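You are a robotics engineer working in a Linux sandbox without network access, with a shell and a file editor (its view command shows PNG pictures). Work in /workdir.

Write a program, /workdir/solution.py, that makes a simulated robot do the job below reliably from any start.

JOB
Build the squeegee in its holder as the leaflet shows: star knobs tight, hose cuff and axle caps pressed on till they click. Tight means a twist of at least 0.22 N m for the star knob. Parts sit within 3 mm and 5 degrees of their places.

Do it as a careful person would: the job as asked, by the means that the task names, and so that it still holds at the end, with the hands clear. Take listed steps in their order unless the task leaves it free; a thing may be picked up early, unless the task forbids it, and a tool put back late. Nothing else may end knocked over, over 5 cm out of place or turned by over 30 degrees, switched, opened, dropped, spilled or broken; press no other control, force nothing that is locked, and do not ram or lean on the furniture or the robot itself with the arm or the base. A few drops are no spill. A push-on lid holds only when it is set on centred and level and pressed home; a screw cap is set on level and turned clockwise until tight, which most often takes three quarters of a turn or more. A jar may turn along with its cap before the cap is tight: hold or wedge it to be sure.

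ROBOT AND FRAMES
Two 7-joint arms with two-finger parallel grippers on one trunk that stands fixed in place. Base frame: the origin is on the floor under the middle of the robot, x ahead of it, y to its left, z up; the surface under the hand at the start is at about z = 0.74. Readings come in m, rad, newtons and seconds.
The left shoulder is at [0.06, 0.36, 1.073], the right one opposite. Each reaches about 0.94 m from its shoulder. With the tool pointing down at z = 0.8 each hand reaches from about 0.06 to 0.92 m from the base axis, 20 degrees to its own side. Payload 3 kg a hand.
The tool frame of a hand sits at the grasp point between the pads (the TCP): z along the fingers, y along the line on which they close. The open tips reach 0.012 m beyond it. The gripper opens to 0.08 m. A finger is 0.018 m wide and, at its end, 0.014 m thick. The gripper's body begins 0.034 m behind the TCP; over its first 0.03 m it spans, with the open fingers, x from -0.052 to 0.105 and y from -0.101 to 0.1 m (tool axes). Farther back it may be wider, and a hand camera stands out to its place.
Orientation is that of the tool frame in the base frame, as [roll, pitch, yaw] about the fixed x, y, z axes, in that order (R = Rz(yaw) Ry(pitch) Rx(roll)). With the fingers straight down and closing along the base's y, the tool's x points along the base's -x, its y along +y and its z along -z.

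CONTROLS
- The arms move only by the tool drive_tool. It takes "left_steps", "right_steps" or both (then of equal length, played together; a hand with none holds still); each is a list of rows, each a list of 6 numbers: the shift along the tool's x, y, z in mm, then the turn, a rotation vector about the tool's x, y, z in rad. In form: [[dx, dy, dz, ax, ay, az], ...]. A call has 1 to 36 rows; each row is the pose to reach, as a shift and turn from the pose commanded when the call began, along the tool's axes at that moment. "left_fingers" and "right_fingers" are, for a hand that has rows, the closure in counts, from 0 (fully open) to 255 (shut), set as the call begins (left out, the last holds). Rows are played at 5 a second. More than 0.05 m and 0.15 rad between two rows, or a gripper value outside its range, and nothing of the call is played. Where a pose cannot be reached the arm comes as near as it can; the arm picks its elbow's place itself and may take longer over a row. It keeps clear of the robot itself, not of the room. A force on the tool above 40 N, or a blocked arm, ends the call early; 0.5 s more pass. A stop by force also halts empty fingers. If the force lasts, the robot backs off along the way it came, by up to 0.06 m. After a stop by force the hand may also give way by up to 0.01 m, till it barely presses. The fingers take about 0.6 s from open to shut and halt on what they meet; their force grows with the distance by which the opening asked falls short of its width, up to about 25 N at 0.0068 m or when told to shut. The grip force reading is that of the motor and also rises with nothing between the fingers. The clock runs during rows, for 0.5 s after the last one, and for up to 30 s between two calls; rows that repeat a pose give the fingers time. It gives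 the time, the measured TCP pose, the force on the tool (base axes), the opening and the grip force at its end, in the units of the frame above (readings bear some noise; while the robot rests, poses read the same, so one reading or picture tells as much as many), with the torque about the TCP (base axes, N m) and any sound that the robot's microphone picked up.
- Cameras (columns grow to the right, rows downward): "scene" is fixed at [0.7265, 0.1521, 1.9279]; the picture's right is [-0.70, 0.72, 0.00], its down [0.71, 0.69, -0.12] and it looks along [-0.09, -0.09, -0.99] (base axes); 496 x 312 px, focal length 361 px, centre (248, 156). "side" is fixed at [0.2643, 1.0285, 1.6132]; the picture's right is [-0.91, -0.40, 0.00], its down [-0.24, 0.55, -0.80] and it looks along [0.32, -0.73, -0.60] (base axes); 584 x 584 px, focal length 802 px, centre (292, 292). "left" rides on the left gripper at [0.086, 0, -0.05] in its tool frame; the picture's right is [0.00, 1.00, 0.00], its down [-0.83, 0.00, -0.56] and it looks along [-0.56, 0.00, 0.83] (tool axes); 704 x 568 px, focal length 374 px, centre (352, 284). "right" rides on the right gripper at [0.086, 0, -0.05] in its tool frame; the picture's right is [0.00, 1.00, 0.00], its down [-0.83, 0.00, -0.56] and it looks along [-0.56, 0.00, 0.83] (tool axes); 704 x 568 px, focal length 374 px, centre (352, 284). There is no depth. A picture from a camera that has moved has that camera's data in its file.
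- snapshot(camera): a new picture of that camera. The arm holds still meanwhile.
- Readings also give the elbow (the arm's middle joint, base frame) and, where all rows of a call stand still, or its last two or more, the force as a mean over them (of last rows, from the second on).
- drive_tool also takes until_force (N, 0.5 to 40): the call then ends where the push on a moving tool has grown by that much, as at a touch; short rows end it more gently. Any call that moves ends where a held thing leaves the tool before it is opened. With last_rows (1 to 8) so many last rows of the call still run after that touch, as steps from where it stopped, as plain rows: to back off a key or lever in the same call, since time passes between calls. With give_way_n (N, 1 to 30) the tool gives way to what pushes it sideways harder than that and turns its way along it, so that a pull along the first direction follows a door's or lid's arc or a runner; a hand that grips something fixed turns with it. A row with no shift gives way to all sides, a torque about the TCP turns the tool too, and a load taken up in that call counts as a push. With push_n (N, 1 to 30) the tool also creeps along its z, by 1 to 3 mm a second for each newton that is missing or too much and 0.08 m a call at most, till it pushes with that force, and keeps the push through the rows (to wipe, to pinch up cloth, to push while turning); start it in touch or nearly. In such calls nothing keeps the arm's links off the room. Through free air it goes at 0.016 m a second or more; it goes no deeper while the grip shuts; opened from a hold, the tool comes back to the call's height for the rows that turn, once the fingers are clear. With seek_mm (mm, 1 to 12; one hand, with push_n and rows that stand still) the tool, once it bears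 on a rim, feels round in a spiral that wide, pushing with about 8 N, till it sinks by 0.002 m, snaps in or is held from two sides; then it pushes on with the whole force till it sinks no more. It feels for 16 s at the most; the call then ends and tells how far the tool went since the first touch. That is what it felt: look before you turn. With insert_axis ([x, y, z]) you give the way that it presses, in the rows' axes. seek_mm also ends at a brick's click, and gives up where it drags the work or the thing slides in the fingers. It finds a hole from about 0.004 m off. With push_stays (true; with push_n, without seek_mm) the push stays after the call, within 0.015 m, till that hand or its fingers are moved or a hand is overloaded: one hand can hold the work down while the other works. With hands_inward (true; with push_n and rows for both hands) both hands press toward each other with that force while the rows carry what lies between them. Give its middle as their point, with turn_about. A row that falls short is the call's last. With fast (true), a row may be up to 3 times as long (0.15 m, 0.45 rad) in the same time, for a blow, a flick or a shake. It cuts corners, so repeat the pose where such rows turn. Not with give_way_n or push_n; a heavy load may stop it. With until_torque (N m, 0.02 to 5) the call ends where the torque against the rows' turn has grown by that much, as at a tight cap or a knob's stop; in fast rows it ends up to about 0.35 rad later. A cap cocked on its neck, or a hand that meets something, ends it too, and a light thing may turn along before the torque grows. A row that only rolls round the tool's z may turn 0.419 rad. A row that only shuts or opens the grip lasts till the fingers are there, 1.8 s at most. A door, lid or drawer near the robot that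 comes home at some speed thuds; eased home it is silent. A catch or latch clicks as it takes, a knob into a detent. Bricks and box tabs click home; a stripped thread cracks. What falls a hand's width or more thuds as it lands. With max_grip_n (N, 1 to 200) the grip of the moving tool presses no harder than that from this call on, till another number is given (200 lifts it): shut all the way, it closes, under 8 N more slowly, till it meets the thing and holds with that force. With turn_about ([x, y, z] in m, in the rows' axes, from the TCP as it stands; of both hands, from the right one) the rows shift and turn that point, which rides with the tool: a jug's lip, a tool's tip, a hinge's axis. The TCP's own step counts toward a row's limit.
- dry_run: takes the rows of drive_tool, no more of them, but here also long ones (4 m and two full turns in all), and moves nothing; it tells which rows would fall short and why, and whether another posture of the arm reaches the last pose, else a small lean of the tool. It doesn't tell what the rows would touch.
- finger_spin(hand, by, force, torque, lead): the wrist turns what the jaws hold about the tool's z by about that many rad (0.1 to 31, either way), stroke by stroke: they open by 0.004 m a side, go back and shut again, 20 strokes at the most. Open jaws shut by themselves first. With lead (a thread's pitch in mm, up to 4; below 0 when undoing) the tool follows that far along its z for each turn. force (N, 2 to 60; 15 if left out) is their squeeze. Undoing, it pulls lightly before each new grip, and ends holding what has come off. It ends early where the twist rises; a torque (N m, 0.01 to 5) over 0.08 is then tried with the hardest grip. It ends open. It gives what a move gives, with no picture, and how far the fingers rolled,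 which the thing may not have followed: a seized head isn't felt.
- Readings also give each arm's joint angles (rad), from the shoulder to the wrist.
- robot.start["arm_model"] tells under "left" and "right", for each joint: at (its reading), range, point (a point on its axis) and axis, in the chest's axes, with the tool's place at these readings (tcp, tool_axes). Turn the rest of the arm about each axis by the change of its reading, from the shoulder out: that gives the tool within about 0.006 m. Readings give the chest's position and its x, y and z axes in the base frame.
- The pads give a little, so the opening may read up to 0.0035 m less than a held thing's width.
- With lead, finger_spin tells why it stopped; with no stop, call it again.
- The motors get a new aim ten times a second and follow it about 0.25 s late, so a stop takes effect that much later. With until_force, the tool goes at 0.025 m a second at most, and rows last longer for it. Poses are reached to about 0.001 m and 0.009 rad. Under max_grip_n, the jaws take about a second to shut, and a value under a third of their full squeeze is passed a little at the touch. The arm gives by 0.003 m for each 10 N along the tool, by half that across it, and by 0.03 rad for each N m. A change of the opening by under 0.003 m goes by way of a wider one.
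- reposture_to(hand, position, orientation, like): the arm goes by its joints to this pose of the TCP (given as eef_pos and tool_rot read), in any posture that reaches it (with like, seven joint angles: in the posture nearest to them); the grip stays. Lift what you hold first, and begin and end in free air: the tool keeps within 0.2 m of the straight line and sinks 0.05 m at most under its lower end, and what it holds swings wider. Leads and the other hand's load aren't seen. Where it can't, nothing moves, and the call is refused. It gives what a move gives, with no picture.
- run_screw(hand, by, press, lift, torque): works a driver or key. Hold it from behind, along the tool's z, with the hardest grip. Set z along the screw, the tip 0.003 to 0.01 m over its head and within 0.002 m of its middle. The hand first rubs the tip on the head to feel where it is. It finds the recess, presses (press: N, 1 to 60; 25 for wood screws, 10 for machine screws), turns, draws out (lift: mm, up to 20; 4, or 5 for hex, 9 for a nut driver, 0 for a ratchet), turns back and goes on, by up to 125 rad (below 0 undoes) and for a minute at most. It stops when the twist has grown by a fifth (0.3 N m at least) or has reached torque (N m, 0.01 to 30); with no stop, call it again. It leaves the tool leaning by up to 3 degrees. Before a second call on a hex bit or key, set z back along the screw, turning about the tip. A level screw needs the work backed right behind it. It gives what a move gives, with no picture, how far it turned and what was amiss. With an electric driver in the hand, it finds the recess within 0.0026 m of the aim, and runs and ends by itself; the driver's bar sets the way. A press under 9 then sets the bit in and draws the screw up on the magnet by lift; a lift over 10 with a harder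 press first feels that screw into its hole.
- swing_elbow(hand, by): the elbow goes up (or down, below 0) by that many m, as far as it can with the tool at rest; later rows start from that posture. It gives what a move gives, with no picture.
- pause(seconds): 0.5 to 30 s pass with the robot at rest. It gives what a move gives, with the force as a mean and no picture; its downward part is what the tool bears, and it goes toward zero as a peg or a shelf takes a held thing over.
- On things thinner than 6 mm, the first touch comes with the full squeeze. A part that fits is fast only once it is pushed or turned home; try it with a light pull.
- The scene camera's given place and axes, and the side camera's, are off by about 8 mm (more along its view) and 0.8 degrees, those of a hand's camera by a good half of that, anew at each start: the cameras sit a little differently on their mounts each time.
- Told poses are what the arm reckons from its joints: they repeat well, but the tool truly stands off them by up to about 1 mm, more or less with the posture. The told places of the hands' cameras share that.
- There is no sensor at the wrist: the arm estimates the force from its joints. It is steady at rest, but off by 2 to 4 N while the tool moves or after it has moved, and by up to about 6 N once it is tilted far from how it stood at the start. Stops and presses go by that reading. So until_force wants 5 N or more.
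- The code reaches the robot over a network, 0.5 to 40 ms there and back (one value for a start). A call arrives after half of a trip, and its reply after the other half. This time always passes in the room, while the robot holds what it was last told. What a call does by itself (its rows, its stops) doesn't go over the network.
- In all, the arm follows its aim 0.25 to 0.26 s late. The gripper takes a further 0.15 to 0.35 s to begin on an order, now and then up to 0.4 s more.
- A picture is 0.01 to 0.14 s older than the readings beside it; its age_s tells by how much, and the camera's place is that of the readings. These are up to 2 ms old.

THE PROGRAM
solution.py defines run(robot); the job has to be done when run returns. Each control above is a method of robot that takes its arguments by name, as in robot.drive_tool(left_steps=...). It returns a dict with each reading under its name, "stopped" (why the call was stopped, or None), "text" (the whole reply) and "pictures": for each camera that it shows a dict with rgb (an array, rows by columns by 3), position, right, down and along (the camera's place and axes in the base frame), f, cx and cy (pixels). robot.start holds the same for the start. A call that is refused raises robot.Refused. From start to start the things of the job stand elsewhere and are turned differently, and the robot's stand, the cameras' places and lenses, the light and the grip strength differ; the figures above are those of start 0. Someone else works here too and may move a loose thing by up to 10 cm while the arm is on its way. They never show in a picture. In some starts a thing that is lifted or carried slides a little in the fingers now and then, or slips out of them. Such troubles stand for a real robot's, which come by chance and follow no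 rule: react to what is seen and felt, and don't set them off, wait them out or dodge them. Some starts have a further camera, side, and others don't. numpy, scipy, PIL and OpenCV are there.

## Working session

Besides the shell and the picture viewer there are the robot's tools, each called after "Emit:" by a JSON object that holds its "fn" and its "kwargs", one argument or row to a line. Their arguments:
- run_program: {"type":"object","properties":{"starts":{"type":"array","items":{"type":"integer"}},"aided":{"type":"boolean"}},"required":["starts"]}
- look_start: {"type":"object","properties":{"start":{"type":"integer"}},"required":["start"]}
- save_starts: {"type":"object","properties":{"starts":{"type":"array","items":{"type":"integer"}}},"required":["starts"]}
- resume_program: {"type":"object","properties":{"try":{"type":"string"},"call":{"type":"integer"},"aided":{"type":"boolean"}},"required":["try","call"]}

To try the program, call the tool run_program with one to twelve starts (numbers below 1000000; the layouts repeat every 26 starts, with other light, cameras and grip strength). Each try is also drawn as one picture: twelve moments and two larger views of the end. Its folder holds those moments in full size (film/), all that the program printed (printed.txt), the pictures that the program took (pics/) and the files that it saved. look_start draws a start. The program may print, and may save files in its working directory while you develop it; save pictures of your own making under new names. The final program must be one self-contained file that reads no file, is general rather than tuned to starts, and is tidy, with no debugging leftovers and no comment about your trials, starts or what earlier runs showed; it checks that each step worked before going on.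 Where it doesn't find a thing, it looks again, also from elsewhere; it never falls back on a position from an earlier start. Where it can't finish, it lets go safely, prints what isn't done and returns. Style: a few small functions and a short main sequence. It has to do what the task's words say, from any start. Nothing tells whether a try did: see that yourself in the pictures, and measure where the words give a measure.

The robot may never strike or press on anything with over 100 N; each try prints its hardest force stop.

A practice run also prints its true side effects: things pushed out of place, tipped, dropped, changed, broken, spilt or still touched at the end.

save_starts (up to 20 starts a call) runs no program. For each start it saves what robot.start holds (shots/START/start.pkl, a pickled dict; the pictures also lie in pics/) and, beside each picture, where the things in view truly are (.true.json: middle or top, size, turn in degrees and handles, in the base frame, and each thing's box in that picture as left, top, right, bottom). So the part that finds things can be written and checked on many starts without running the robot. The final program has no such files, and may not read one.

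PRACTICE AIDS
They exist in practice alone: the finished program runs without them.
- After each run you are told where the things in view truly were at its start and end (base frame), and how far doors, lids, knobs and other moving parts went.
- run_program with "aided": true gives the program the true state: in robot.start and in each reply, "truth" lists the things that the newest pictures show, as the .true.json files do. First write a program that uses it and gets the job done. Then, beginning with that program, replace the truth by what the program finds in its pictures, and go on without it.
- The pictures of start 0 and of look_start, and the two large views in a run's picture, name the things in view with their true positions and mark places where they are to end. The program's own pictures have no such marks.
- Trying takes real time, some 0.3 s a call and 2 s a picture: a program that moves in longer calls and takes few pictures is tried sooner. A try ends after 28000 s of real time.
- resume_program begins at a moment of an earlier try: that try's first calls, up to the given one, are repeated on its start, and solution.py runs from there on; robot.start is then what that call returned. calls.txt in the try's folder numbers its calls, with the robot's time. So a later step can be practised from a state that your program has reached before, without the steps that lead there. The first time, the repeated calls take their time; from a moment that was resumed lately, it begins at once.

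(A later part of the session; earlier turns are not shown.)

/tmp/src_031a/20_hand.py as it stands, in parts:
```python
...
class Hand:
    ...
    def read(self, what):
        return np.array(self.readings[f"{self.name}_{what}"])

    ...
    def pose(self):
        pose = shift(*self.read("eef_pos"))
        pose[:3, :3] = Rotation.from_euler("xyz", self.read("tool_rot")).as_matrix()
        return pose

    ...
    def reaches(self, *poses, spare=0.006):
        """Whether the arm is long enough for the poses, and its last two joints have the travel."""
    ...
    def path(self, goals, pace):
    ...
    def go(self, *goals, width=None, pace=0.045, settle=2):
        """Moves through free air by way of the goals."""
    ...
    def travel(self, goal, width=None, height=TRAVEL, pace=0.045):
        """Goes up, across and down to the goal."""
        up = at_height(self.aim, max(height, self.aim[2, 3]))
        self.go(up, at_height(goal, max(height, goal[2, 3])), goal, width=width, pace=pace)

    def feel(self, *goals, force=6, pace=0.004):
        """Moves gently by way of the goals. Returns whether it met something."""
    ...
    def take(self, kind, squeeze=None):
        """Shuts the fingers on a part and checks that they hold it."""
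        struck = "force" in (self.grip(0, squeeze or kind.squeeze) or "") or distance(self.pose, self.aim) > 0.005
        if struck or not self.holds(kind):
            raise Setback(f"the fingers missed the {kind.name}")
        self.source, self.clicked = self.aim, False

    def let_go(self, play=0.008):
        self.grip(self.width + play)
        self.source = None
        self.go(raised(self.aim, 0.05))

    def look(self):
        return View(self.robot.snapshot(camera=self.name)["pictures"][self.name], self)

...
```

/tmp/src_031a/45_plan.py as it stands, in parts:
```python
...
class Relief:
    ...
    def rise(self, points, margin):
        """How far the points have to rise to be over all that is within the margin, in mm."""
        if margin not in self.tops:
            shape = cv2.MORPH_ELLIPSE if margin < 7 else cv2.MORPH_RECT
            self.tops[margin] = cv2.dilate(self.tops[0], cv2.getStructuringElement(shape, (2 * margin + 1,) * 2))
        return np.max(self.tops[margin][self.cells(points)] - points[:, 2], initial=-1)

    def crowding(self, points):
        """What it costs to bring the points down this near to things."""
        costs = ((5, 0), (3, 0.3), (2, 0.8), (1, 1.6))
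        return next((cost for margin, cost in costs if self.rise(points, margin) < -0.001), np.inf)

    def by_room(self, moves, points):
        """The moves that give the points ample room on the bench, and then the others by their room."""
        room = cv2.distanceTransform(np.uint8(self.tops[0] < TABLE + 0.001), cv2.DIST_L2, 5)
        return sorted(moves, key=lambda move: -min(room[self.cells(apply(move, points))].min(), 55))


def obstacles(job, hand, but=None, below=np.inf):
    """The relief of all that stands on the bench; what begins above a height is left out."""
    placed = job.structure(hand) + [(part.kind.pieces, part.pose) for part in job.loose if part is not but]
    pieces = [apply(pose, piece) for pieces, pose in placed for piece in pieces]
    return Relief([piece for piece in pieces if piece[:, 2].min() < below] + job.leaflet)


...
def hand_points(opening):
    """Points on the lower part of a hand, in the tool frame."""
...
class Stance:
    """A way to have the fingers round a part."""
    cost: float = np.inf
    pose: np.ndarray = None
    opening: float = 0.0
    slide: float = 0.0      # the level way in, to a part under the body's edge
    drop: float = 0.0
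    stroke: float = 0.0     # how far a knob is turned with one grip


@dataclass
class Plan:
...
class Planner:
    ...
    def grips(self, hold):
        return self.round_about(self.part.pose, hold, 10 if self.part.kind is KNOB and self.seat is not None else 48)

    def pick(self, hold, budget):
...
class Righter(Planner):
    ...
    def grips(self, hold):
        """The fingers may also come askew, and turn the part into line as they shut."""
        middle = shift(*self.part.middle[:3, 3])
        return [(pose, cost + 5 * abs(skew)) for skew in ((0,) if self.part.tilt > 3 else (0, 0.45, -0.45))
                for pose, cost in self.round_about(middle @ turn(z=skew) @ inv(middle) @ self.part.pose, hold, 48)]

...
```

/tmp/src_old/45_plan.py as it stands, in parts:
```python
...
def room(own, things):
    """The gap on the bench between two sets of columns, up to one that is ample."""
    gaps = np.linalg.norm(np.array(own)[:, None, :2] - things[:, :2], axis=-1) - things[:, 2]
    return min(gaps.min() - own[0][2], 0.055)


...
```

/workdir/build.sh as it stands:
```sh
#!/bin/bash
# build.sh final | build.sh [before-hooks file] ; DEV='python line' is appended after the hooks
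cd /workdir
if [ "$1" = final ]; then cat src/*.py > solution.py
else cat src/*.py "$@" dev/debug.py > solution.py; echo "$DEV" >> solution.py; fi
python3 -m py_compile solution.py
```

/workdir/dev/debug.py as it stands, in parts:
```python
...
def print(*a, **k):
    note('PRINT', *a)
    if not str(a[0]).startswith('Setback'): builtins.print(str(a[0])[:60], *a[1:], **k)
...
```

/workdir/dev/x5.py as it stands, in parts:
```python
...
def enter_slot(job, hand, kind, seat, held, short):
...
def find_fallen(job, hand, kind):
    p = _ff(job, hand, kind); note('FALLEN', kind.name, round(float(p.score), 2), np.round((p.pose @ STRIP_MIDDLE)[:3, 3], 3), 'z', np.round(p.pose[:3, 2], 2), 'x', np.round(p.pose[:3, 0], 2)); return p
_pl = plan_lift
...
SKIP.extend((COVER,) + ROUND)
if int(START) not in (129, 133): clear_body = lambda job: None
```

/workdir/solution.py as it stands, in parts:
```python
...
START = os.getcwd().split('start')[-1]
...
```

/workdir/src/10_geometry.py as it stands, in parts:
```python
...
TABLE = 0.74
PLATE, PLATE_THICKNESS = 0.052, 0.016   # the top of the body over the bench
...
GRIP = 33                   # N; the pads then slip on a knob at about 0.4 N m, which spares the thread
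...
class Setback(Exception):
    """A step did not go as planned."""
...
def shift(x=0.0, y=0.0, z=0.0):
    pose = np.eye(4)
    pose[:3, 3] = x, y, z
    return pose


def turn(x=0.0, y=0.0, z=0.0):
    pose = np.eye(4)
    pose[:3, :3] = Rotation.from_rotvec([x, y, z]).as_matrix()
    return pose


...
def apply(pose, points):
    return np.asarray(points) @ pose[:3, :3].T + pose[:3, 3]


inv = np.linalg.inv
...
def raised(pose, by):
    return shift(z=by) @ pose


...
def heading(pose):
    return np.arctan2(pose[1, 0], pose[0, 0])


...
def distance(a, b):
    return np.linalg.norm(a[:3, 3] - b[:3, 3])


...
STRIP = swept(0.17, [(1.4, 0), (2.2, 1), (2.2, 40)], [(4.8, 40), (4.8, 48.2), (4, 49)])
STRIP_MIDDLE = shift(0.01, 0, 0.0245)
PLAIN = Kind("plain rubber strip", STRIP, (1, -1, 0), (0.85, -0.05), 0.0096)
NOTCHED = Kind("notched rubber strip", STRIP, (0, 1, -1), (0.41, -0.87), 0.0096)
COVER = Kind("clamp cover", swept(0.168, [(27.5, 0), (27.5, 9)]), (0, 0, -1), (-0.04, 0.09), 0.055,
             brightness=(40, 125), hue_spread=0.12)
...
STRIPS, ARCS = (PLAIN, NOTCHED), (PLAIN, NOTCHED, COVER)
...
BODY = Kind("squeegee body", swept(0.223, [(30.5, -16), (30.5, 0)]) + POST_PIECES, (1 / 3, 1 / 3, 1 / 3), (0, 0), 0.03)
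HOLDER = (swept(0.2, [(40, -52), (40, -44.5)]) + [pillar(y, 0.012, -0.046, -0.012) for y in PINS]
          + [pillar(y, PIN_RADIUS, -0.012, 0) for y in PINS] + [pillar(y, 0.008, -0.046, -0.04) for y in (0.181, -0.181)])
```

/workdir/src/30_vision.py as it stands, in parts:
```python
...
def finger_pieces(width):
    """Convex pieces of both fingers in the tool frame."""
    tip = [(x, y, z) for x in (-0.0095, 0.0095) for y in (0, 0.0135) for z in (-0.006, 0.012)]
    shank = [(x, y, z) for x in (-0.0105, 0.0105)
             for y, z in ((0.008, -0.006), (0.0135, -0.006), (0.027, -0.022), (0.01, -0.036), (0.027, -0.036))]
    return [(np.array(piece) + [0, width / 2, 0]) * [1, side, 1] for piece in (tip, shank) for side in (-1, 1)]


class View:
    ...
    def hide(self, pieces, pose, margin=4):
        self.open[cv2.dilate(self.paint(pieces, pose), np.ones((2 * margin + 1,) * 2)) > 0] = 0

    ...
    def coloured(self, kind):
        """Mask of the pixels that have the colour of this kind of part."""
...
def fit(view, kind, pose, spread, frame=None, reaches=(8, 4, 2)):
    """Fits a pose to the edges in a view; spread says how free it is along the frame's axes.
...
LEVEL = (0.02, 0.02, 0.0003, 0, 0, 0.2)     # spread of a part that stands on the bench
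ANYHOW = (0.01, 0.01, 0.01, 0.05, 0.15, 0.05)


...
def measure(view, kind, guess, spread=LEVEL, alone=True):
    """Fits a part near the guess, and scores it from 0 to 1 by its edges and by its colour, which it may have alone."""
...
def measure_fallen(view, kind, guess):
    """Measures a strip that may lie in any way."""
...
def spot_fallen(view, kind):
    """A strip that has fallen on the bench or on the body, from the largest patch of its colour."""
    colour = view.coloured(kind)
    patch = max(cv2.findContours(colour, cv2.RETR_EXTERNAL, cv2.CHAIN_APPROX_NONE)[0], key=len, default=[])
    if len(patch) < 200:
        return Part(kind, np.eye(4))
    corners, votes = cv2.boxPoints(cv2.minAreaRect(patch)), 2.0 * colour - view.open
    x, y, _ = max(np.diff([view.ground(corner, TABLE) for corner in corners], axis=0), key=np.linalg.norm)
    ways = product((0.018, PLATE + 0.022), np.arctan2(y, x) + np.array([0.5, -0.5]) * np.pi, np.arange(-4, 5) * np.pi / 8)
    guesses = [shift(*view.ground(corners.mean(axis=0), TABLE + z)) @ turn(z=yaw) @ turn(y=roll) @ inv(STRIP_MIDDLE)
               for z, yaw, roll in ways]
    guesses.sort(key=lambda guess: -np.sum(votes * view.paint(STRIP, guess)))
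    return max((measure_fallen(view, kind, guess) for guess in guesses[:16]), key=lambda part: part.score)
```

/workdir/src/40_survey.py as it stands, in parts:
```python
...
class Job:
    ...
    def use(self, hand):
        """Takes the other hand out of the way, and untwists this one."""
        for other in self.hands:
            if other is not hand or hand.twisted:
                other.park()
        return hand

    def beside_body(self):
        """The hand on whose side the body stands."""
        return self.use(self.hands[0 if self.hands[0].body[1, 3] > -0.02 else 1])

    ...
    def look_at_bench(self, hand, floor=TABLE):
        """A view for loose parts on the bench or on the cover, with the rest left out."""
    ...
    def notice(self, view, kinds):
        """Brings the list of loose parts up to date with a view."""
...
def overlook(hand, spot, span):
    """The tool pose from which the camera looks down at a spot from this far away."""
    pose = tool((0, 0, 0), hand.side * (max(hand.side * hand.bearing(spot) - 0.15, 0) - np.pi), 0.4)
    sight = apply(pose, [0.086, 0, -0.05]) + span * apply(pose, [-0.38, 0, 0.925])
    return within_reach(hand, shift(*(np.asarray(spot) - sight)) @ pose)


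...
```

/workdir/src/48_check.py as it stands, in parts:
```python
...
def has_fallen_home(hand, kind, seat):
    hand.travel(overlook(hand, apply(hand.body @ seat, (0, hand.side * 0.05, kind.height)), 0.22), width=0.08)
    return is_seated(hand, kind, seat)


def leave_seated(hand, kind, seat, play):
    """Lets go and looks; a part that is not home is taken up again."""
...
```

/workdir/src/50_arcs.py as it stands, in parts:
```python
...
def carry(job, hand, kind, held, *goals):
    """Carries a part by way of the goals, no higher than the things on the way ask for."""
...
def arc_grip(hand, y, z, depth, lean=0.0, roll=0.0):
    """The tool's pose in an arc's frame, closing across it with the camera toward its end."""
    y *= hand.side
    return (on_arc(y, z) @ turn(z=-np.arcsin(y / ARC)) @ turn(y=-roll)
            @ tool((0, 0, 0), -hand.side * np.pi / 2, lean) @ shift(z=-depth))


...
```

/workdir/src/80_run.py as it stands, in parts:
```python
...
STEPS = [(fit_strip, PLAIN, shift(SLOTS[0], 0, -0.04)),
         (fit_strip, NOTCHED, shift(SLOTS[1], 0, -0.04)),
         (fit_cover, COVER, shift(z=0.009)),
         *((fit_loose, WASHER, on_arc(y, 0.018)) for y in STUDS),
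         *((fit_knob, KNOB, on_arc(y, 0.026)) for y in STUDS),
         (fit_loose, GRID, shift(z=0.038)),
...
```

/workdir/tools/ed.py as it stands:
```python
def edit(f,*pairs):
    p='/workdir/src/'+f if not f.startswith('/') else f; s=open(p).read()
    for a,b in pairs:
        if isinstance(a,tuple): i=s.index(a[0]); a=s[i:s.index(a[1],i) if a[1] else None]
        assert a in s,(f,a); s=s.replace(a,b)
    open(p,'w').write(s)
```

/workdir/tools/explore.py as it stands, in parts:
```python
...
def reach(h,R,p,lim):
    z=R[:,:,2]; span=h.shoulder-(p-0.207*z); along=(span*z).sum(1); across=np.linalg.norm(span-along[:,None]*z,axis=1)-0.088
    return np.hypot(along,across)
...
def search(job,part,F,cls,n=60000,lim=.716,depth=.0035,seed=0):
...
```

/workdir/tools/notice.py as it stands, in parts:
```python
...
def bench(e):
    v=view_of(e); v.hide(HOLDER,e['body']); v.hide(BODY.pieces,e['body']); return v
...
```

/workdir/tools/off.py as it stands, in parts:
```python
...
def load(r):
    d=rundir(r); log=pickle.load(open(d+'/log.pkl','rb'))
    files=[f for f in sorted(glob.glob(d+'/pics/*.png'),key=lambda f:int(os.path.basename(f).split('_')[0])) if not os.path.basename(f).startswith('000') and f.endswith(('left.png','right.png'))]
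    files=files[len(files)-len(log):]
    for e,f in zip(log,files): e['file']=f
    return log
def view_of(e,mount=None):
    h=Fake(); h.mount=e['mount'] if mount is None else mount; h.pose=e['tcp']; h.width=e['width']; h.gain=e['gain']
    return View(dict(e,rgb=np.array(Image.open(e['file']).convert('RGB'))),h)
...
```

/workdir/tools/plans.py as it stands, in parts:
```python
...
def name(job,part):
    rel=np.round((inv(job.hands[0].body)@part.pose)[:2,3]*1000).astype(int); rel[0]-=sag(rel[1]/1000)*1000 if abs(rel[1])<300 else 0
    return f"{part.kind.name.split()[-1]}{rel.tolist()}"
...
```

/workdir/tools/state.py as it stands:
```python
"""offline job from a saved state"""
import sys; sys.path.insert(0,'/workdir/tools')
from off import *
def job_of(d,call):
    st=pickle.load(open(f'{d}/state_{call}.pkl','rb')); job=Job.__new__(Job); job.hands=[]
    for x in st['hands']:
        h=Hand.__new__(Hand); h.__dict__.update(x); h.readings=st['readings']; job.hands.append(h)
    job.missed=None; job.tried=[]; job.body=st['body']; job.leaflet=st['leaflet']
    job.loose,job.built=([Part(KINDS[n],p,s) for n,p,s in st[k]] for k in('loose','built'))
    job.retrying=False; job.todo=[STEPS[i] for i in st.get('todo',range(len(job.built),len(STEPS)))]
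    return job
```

```bash
cd /workdir; cp -r src /tmp/src_031; cat tools/ed.py; python3 - <<'E'
import sys; sys.path.insert(0,'tools')
from ed import edit
edit('10_geometry.py',("STRIP_MIDDLE = shift(0.01, 0, 0.0245)\n","STRIP_MIDDLE, STRIP_HEAD = shift(0.01, 0, 0.0245), shift(0.01, 0, 0.0445)\n"))
edit('30_vision.py',
("ANYHOW = (0.01, 0.01, 0.01, 0.05, 0.15, 0.05)\n","UPRIGHT = (0.01, 0.01, 0.005, 0, 0, 0.05)\nANYHOW = (0.01, 0.01, 0.01, 0.05, 0.15, 0.05)\n"),
("""    return max((measure_fallen(view, kind, guess) for guess in guesses[:16]), key=lambda part: part.score)
""","""    strip = max((measure_fallen(view, kind, guess) for guess in guesses[:16]), key=lambda part: part.score)
    if strip.tilt < 0.35:       # so small a tilt hardly shows from above
        head = strip.pose @ STRIP_HEAD
        strip.pose = measure(view, kind, shift(*head[:3, 3]) @ turn(z=heading(head)) @ inv(STRIP_HEAD), UPRIGHT).pose
    return strip
"""))
edit('45_plan.py',
("""    def by_room(self, moves, points):
        \"\"\"The moves that give the points ample room on the bench, and then the others by their room.\"\"\"
""","""    def by_room(self, moves, points, ample=55):
        \"\"\"The moves that give the points ample room on the bench (in mm), and then the others by their room.\"\"\"
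"""),(".min(), 55))",".min(), ample))"))
E
cat > src/55_fallen.py <<'E'


# ---------------------------------------------------------------- a strip that has fallen

def drawn_back(pose, by):
    return pose @ shift(z=-by)


def look_at_strip(hand, kind):
    """A view for a strip that may lie on anything, with the other strip left out."""
    view = hand.look()
    other = cv2.morphologyEx(view.coloured(STRIPS[kind is PLAIN]), cv2.MORPH_OPEN, np.ones((3, 3)))
    view.open[cv2.dilate(other, np.ones((9, 9))) > 0] = 0
    return view


def find_fallen(job, hand, kind):
    """Looks for a strip on the bench and on the body, in whatever pose, and notes what lies round it."""
    found, other = [], STRIPS[kind is PLAIN]
    job.loose = [part for part in job.loose if part.kind not in STRIPS]
    for x, y in ((-0.12, 0.02), (-0.02, 0.02), (-0.1, -0.08)):
        if not any(part.score > 0.68 for part in found):
            hand.travel(overlook(hand, apply(hand.body, (x, hand.side * y, -PLATE)), 0.36), width=0.08)
            job.notice(job.look_at_bench(hand), [wanted for wanted in job.kinds if wanted is not kind])
            found.append(spot_fallen(look_at_strip(hand, kind), kind))
            if other in job.kinds and all(part.kind is not other for part in job.loose):
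                job.loose += [part for part in [spot_fallen(look_at_strip(hand, other), other)] if part.score > 0.5]
    return max(found, key=lambda part: part.score)


def plan_lift(job, hands, strip):
    """The best way to grip a fallen strip: by its head if that is up, else across its height."""
    best = Plan()
    for hand in hands:
        relief = obstacles(job, hand)
        for y, roll, lean, depth, play in product((0.1, 0.08, 0.12, 0.14, 0.16), (0, np.pi / 2, -np.pi / 2, 0.5, -0.5),
                                                  (0, 0.25, -0.25), (0.005, 0.008), (0.02, 0.01)):
            z, width = (strip.kind.height / 2, strip.kind.height) if abs(roll) > 1 else (0.0445, strip.kind.grip_width)
            hold = arc_grip(hand, y, z, depth, lean, roll)
            poses = [drawn_back(strip.pose @ hold, by) for by in (0, 0.02, 0.04, 0.08)]
            cost = abs(roll) + 20 * abs(y - 0.1) + 3 * abs(lean) + 100 * depth - 30 * play
            if cost < best.cost and poses[0][2, 2] < -0.6 and hand.reaches(*poses):
                points = [apply(pose, hand_points(width + play)) for pose in poses]
                cost += relief.crowding(np.vstack([apply(poses[0], hand_points(width)), *points]))
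                if cost < best.cost:
                    best = Plan(cost, hand, hold, Stance(opening=width + play))
    return best


def close_on(hand, kind, pose, opening):
    """Brings the fingers along their length round a strip and grips it."""
    hand.go(drawn_back(pose, 0.08), drawn_back(pose, 0.03), width=opening)
    try:
        if hand.feel(pose) and distance(hand.pose, pose) > 0.004:
            raise Setback(f"the fingers struck the {kind.name}")
        hand.take(kind)
    except Setback:
        hand.grip(opening)
        hand.go(drawn_back(pose, 0.08))
        raise


def meeting_place(*grips):
    """A pose of a strip, half rolled over, in which both hands have their grips in reach."""
    roll = np.pi / 4 * np.sign(grips[0][1][0, 2])
    for x, yaw in product((0.66, 0.62, 0.58, 0.54), (0, 0.3, -0.3, 0.6, -0.6)):
        place = shift(x, 0, TABLE + 0.16) @ turn(z=yaw) @ turn(y=roll) @ inv(STRIP_MIDDLE)
        if all(hand.reaches(place @ grip, drawn_back(place @ grip, 0.08), spare=0.02) for hand, grip in grips):
            return place
    raise Setback("the hands can't meet")


def hand_over(job, giver, kind, held):
    """Passes a strip to the other hand, which takes it by its head. Returns that hand and how it holds it."""
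    taker = job.hands[giver.side > 0]
    grip = arc_grip(taker, 0.1, 0.0445, 0.005)
    place = meeting_place((giver, inv(held)), (taker, grip))
    carry(job, giver, kind, held, place @ inv(held))
    taker.travel(drawn_back(place @ grip, 0.08), width=0.08, height=1.0)
    place, support = fit(taker.look(), kind, place, (0.005, 0.002, 0.002, 0.01, 0.03, 0.05), reaches=(24, 16, 8, 4, 2))
    if support < 0.3:
        raise Setback(f"the {kind.name} has slid in the fingers")
    close_on(taker, kind, place @ grip, 0.035)
    giver.grip(0.08)
    giver.source = None
    giver.go(drawn_back(giver.aim, 0.08))
    return job.use(taker), inv(taker.pose) @ place


def lift_strip(job, strip):
    """Picks a fallen strip up. Returns the hand that then holds its head, and how."""
    kind, plan = strip.kind, plan_lift(job, job.hands, strip)
    if plan.hand:
        job.use(plan.hand).travel(drawn_back(strip.pose @ plan.hold, 0.08), width=0.08)
        view = look_at_strip(plan.hand, kind)
        strip = max(measure_fallen(view, kind, strip.pose), measure(view, kind, strip.pose, UPRIGHT),
                    key=lambda part: part.score)
        if strip.score < 0.25:
            raise Setback(f"the {kind.name} is not where it was")
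        plan = plan_lift(job, [plan.hand], strip)
    if not plan.hand:
        if job.todo[1][1] in STRIPS:        # the leaflet leaves the order of the two strips free
            job.todo[:2] = job.todo[1], job.todo[0]
        raise Setback(f"the hands can't get at the {kind.name}")
    hand, by_head = plan.hand, plan.pick.opening < kind.height
    close_on(hand, kind if by_head else replace(kind, grip_width=kind.height), strip.pose @ plan.hold, plan.pick.opening)
    if by_head:     # the pads turn its head square to them
        return hand, inv(plan.hold @ turn(x=np.arcsin(plan.hold[2, 1]) * -1))
    return hand_over(job, hand, kind, inv(plan.hold))


def standing_room(job, hand, held):
    """The tool's pose that stands the held strip on the bench, in front of the cover."""
    places = [hand.body @ shift(x, y, -PLATE) for x in (-0.19, -0.17, -0.15, -0.21, -0.225) for y in (0, 0.03, -0.03)]
    places = [place for place in places if hand.reaches(place @ inv(held))] or places
    points = np.vstack([*STRIP, apply(inv(held), np.vstack(finger_pieces(0.02)))])
    return obstacles(job, hand).by_room(places, points, 15)[0] @ inv(held)


def retrieve(job, kind, seat):
    """Sees where a strip is after a setback. One that has fallen is set into its slot or, where the
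    grip doesn't allow that, stood on the bench. Returns whether it is then in its slot."""
    hand = job.beside_body()
    strip = find_fallen(job, hand, kind)
    if strip.score < 0.5 or distance(strip.pose, hand.body @ seat) < 0.005:
        return has_fallen_home(hand, kind, seat)
    if strip.tilt < 0.01 and strip.pose[2, 3] < TABLE + 0.008 and obstacles(job, hand).rise(strip.corners, 0) < 0.003:
        return False
    hand, held = lift_strip(job, strip)
    if job.todo[1][1] in STRIPS and not any(part.kind in STRIPS for part in job.loose):
        job.loose.append(strip)             # the other strip may be hidden under it
    hand.source, home = standing_room(job, hand, held), hand.body @ seat @ inv(held)
    if hand.reaches(home) and obstacles(job, hand).crowding(apply(raised(home, 0.006), hand_points(0.02))) < np.inf:
        carry(job, hand, kind, held, raised(home, 0.068))
        enter_slot(job, hand, kind, seat, held, 0.004)
        leave_seated(hand, kind, seat, 0.008)
        return True
    carry(job, hand, kind, held, raised(hand.source, 0.02))
    hand.feel(hand.source, pace=0.003)
    hand.let_go()
    return False
E
python3 - <<'E'
import re
p='/workdir/tools/off.py'; s=open(p).read()
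s=s.replace("""    files=files[len(files)-len(log):]
    for e,f in zip(log,files): e['file']=f
""","""    k=len(files)-1
    for e in log[::-1]:
        j=k
        while j>=0 and not np.allclose(json.load(open(files[j][:-4]+'.json'))['position'],e['position'],atol=2e-4): j-=1
        if j>=0: e['file']=files[j]; k=j-1
        else: e['file']=files[max(k,0)]
""")
open(p,'w').write(s)
E
ls runs/031_start109/pics | head -5; cat runs/031_start109/pics/$(ls runs/031_start109/pics | grep json | tail -1) | head -c 400
```

```text
def edit(f,*pairs):
    p='/workdir/src/'+f if not f.startswith('/') else f; s=open(p).read()
    for a,b in pairs:
        if isinstance(a,tuple): i=s.index(a[0]); a=s[i:s.index(a[1],i) if a[1] else None]
        assert a in s,(f,a); s=s.replace(a,b)
    open(p,'w').write(s)
000_left.json
000_left.png
000_right.json
000_right.png
000_scene.json
{"position": [0.7005, 0.0719, 1.1005], "right": [-0.0024, -1.0, 0.0014], "down": [-0.981, 0.0026, 0.194], "along": [-0.194, -0.0009, -0.981], "f": 373.5, "cx": 352.0, "cy": 284.0, "age_s": 0.108}
```

```bash
cd /workdir; python3 - <<'E'
import sys; sys.path.insert(0,'tools')
from ed import edit
edit('45_plan.py',("""    stroke: float = 0.0     # how far a knob is turned with one grip
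""","""    stroke: float = 0.0     # how far a knob is turned with one grip
    squeeze: float = GRIP
"""))
edit('55_fallen.py',
("""def drawn_back(pose, by):""","""# Ways to hold a strip, by its head or across its height: the tool's roll, its depth and the squeeze.
STRIP_HOLDS = [(0, 0.005, GRIP), (0, 0.008, GRIP), (0.7, 0.0092, 12),
               *product((np.pi / 2, -np.pi / 2), (0.003, 0.007), [GRIP])]


def drawn_back(pose, by):"""),
(("def plan_lift(","def meeting_place"),'''def plan_lift(job, hands, strip, seat):
    """The best way to grip a fallen strip, and best of all one with which the hand reaches the seat."""
    best, kind = Plan(), strip.kind
    for hand in hands:
        relief = obstacles(job, hand)
        for y, (roll, depth, squeeze), lean, play in product((0.1, 0.08, 0.12, 0.14, 0.16), STRIP_HOLDS,
                                                             (0, 0.25, -0.25), (0.02, 0.01)):
            z, width = (kind.height / 2, kind.height) if abs(roll) > 1 else (0.0445, kind.grip_width + 0.004 * roll)
            hold = arc_grip(hand, y, z, depth, lean, roll)
            poses = [drawn_back(strip.pose @ hold, by) for by in (0, 0.02, 0.04, 0.08)]
            cost = abs(roll) + 20 * abs(y - 0.1) + 3 * abs(lean) + 100 * depth - 30 * play
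            cost += 2 * (abs(roll) > 1 or not hand.reaches(hand.body @ seat @ hold))
            if cost < best.cost and poses[0][2, 2] < -0.6 and hand.reaches(*poses):
                points = [apply(pose, hand_points(width + play)) for pose in poses]
                cost += relief.crowding(np.vstack([apply(poses[0], hand_points(width)), *points]))
                if cost < best.cost:
                    best = Plan(cost, hand, hold, Stance(pose=poses[0], opening=width + play, squeeze=squeeze))
    return best


def close_on(hand, kind, stance):
    """Brings the fingers along their length round a strip and grips it."""
    hand.go(drawn_back(stance.pose, 0.08), drawn_back(stance.pose, 0.03), width=stance.opening)
    try:
        if hand.feel(stance.pose) and distance(hand.pose, stance.pose) > 0.004:
            raise Setback(f"the fingers struck the {kind.name}")
        hand.take(kind, stance.squeeze)
    except Setback:
        hand.grip(stance.opening)
        hand.go(drawn_back(stance.pose, 0.08))
        raise


'''),
("close_on(taker, kind, place @ grip, 0.035)","close_on(taker, kind, Stance(pose=place @ grip, opening=0.035))"),
(("def lift_strip(","def standing_room"),'''def lift_strip(job, strip, seat):
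    """Picks a fallen strip up. Returns the hand that then holds its head, and how."""
    kind, plan = strip.kind, plan_lift(job, job.hands, strip, seat)
    if plan.hand:
        job.use(plan.hand).travel(drawn_back(plan.pick.pose, 0.08), width=0.08)
        view = look_at_strip(plan.hand, kind)
        strip = max(measure_fallen(view, kind, strip.pose), measure(view, kind, strip.pose, UPRIGHT),
                    key=lambda part: part.score)
        if strip.score < 0.25:
            raise Setback(f"the {kind.name} is not where it was")
        plan = plan_lift(job, [plan.hand], strip, seat)
    if not plan.hand:
        if job.todo[1][1] in STRIPS:        # the leaflet leaves the order of the two strips free
            job.todo[:2] = job.todo[1], job.todo[0]
        raise Setback(f"the hands can't get at the {kind.name}")
    by_head = plan.pick.opening < kind.height
    close_on(plan.hand, kind if by_head else replace(kind, grip_width=kind.height), plan.pick)
    held = inv(plan.hand.pose) @ strip.pose
    return (plan.hand, held) if by_head else hand_over(job, plan.hand, kind, inv(plan.hold))


'''),
("hand, held = lift_strip(job, strip)","hand, held = lift_strip(job, strip, seat)"),
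(("    if hand.reaches(home) and obstacles","        leave_seated"),'''    short = obstacles(job, hand).rise(apply(home, hand_points(0.02)), 1) + 0.001
    if hand.reaches(home) and short < 0.02:
        carry(job, hand, kind, held, raised(home, 0.068))
        enter_slot(job, hand, kind, seat, held, max(short, 0.001))
'''))
E
cat > /tmp/t3.py <<'E'
import sys,re,time; sys.path.insert(0,'/workdir/tools')
from state import *
def sv(e,kind):
    view=view_of(e)
    other = cv2.morphologyEx(view.coloured(STRIPS[kind is PLAIN]), cv2.MORPH_OPEN, np.ones((3, 3)))
    view.open[cv2.dilate(other, np.ones((9, 9))) > 0] = 0
    return view
for d in sorted(glob.glob('runs/031_*')):
    if sys.argv[1:] and d[-3:] not in sys.argv[1:]: continue
    log=load(d); last=None; mark=None; n=0
    for l in open(d+'/trace.txt'):
        m=re.search(r'MARK before \d \w+ rubber strip (\d+)',l)
        if m: mark=int(m[1]); n=0
        m=re.search(r' v(\d+) \d+\] FALLEN (\w+) rubber strip ([\d.]+) (\[.*?\]) z (\[.*?\])',l)
        if not m: continue
        i=int(m[1]); kind=PLAIN if m[2]=='plain' else NOTCHED
        pos=np.array(m[4][1:-1].split(),float)
        if last is not None and np.linalg.norm(pos-last)<0.02: continue
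        last=pos; n+=1
        if n>2: continue
        job=job_of(d,mark); seat=STEPS[kind is NOTCHED][2]
        t0=time.time()
        strip=spot_fallen(sv(log[i],kind),kind); other=STRIPS[kind is PLAIN]
        job.loose=[p for p in job.loose if p.kind not in STRIPS]
        hand=job.hands[0 if job.hands[0].body[1,3]>-0.02 else 1]
        e=log[i-1]; v=view_of(e); v.hide(HOLDER,e['body']); v.hide(BODY.pieces,e['body'])
        job.notice(v,[COVER]+[other]*(kind is PLAIN)); o=None
        if kind is PLAIN and not any(p.kind is other for p in job.loose):
            o=spot_fallen(sv(log[i],other),other)
            if o.score>0.5: job.loose.append(o)
        standing=strip.tilt < 0.01 and strip.pose[2, 3] < TABLE + 0.008 and obstacles(job, hand).rise(strip.corners, 0) < 0.003
        txt=f"{d[-3:]} v{i} {m[2][:5]} {strip.score:.2f} {np.round((strip.pose@STRIP_MIDDLE)[:3,3],3)} t{strip.tilt:.2f} other {[ (p.kind.name[:5],round(float(p.score),2)) for p in job.loose if p.kind in ARCS]} {'' if o is None else round(float(o.score),2)}"
        if standing: print(txt,'STANDING',flush=True); continue
        p=plan_lift(job,job.hands,strip,seat)
        if p.hand:
            home=p.hand.body@seat@p.hold; short=obstacles(job,p.hand).rise(apply(home,hand_points(0.02)),1)+0.001
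            print(txt,'cost %.2f'%p.cost,p.hand.name,'y %.2f roll %.2f'%(p.hold[1,3],np.arcsin(abs(p.hold[2,1]))),'open %.3f'%p.pick.opening,p.hand.reaches(home),'short %.3f'%short,'%.0fs'%(time.time()-t0),flush=True)
        else: print(txt,'INF',flush=True)
E
(python3 /tmp/t3.py 104 105 109 110 113 114 > /tmp/o1 2>&1 &  python3 /tmp/t3.py 118 119 122 124 129 133 > /tmp/o2 2>&1; wait); cat /tmp/o1 /tmp/o2
```

```text
104 v20 plain 0.89 [ 0.573 -0.063  0.753] t1.50 other [('notch', 0.53), ('clamp', 0.39)]  cost 3.67 left y 0.12 roll 1.57 open 0.069 False short 0.117 5s
104 v28 plain 0.79 [ 0.615 -0.102  0.764] t0.00 other [('clamp', 0.8), ('notch', 0.59)]  STANDING
104 v41 notch 0.68 [ 0.716 -0.053  0.766] t0.00 other [('clamp', 0.63)]  cost 2.20 right y -0.10 roll 0.00 open 0.030 False short 0.003 6s
105 v20 plain 0.73 [ 0.664 -0.042  0.756] t1.41 other [('clamp', 0.44), ('notch', 0.81)] 0.81 cost 5.27 left y 0.16 roll 1.57 open 0.069 False short 0.118 9s
105 v31 plain 0.76 [ 0.62  -0.051  0.763] t1.36 other [('clamp', 0.65)] 0.0 cost 3.27 left y 0.10 roll 1.57 open 0.069 False short 0.117 6s
105 v48 notch 0.74 [ 0.936 -0.071  0.763] t1.89 other [('clamp', 0.8)]  INF
105 v56 notch 0.72 [ 0.925 -0.059  0.792] t2.01 other [('clamp', 0.86)]  INF
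109 v22 plain 0.72 [0.65  0.147 0.814] t0.00 other [('clamp', 0.84), ('notch', 0.7)] 0.7 cost -0.10 left y 0.10 roll 0.00 open 0.030 True short 0.003 9s
109 v28 plain 0.79 [0.593 0.152 0.754] t1.50 other [('clamp', 0.68), ('notch', 0.41)]  cost 4.47 right y -0.14 roll 1.57 open 0.069 False short 0.118 5s
109 v43 notch 0.21 [0.882 0.113 0.77 ] t0.00 other [('clamp', 0.45)]  INF
110 v20 plain 0.81 [ 0.721 -0.033  0.77 ] t0.00 other [('clamp', 0.65), ('notch', 0.41)]  cost -0.10 left y 0.10 roll 0.00 open 0.030 True short 0.004 5s
110 v30 notch 0.81 [ 0.741 -0.05   0.763] t1.49 other [('clamp', 0.62)]  INF
113 v20 plain 0.72 [0.74  0.048 0.774] t0.00 other [('clamp', 0.5), ('notch', 0.43)]  cost -0.10 left y 0.10 roll 0.00 open 0.030 True short 0.003 5s
113 v30 notch 0.72 [0.777 0.049 0.774] t0.00 other [('clamp', 0.44)]  INF
114 v20 plain 0.89 [0.642 0.052 0.757] t1.35 other [('clamp', 0.7), ('notch', 0.72)] 0.72 cost 6.42 left y 0.16 roll 1.57 open 0.069 False short 0.118 10s
114 v27 plain 0.88 [0.583 0.052 0.76 ] t1.77 other [('clamp', 0.66), ('notch', 0.9)] 0.9 INF
114 v43 notch 0.80 [0.623 0.044 0.754] t1.50 other [('clamp', 0.7)]  cost 3.67 right y -0.12 roll 1.57 open 0.069 False short 0.066 4s
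114 v50 notch 0.82 [0.567 0.056 0.759] t1.43 other [('clamp', 0.71)]  cost 3.27 right y -0.10 roll 1.57 open 0.069 False short 0.066 4s
118 v20 plain 0.81 [0.764 0.051 0.774] t0.56 other [('notch', 0.47), ('clamp', 0.47)]  cost 1.72 left y 0.08 roll 0.70 open 0.032 True short 0.007 5s
118 v24 notch 0.73 [0.652 0.064 0.763] t0.00 other [('clamp', 0.54)]  STANDING
118 v42 plain 0.83 [0.765 0.05  0.774] t0.56 other [('clamp', 0.5), ('notch', 0.65)] 0.65 INF
119 v22 plain 0.74 [ 0.658 -0.052  0.813] t0.00 other [('clamp', 0.67), ('notch', 0.69)] 0.69 cost -0.10 left y 0.10 roll 0.00 open 0.030 True short 0.004 9s
119 v28 plain 0.73 [ 0.614 -0.048  0.755] t1.50 other [('notch', 0.44), ('clamp', 0.39)]  INF
122 v20 plain 0.82 [0.794 0.046 0.823] t0.00 other [('clamp', 0.77), ('notch', 0.6)]  cost -0.10 left y 0.10 roll 0.00 open 0.030 True short 0.004 5s
122 v24 notch 0.80 [0.652 0.063 0.764] t0.00 other [('clamp', 0.91)]  STANDING
122 v43 plain 0.81 [0.794 0.047 0.824] t0.00 other [('clamp', 0.73), ('notch', 0.77)] 0.77 cost -0.10 left y 0.10 roll 0.00 open 0.030 True short 0.004 9s
124 v19 plain 0.73 [0.624 0.015 0.761] t0.00 other [('notch', 0.45), ('clamp', 0.39)]  cost 0.50 right y -0.10 roll 0.00 open 0.020 True short 0.004 5s
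124 v33 notch 0.73 [0.654 0.045 0.763] t0.00 other [('clamp', 0.44)]  STANDING
129 v32 plain 0.70 [0.728 0.008 0.774] t0.00 other [('clamp', 0.46), ('notch', 0.4)]  cost -0.10 left y 0.10 roll 0.00 open 0.030 True short 0.004 5s
129 v48 notch 0.72 [0.648 0.051 0.764] t0.00 other [('clamp', 0.6)]  STANDING
129 v54 notch 0.77 [0.609 0.027 0.754] t1.50 other [('clamp', 0.61)]  cost 3.67 right y -0.12 roll 1.57 open 0.069 False short 0.066 5s
133 v37 plain 0.73 [0.674 0.098 0.765] t0.00 other [('clamp', 0.41), ('notch', 0.51)]  STANDING
```

```bash
cd /workdir; python3 - <<'E'
s=open('dev/x5.py').read()
i=s.index('PENDING')
s="""DROPS_AT = {114: (0.35, 0.1), 109: (0.3, 0.25), 104: (0.55, 0.35), 105: (0.45, 0.05), 110: (0.4, 0.15), 113: (0.65, 0.3), 118: (0.8, 0.15), 119: (0.2, 0.4),
            122: (0.95, 0.2), 124: (0.5, 0.0), 90: (0.5, 0.3), 97: (0.3, 0.2)}.get(int(START), ())
"""+s[i:]
s=s.replace("def plan_lift(job, hands, strip):\n    p = _pl(job, hands, strip)","def plan_lift(job, hands, strip, seat):\n    p = _pl(job, hands, strip, seat)")
s=s.replace("if int(START) not in (129, 133): clear_body = lambda job: None","clear_body = lambda job: None")
s=s.replace("np.round(p.pose[:3, 0], 2)); return p","np.round(p.pose[:3, 0], 2), [(q.kind.name[:5], round(float(q.score), 2)) for q in job.loose if q.kind in ARCS]); return p")
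open('dev/x5.py','w').write(s)
E
cat dev/x5.py | tail -9 | cut -c1-150; DEV="$(cat dev/x5.py)" ./build.sh; python3 -m pyflakes solution.py 2>/dev/null | grep -v redefinition | head
```

```text
_ff = find_fallen
def find_fallen(job, hand, kind):
    p = _ff(job, hand, kind); note('FALLEN', kind.name, round(float(p.score), 2), np.round((p.pose @ STRIP_MIDDLE)[:3, 3], 3), 'z', np.round(p.pose[:3
_pl = plan_lift
def plan_lift(job, hands, strip, seat):
    p = _pl(job, hands, strip, seat); note('LIFT', round(float(strip.score), 2), np.round((strip.pose @ STRIP_MIDDLE)[:3, 3], 4), np.round(strip.pose[
GO_ON = True
SKIP.extend((COVER,) + ROUND)
clear_body = lambda job: None
```

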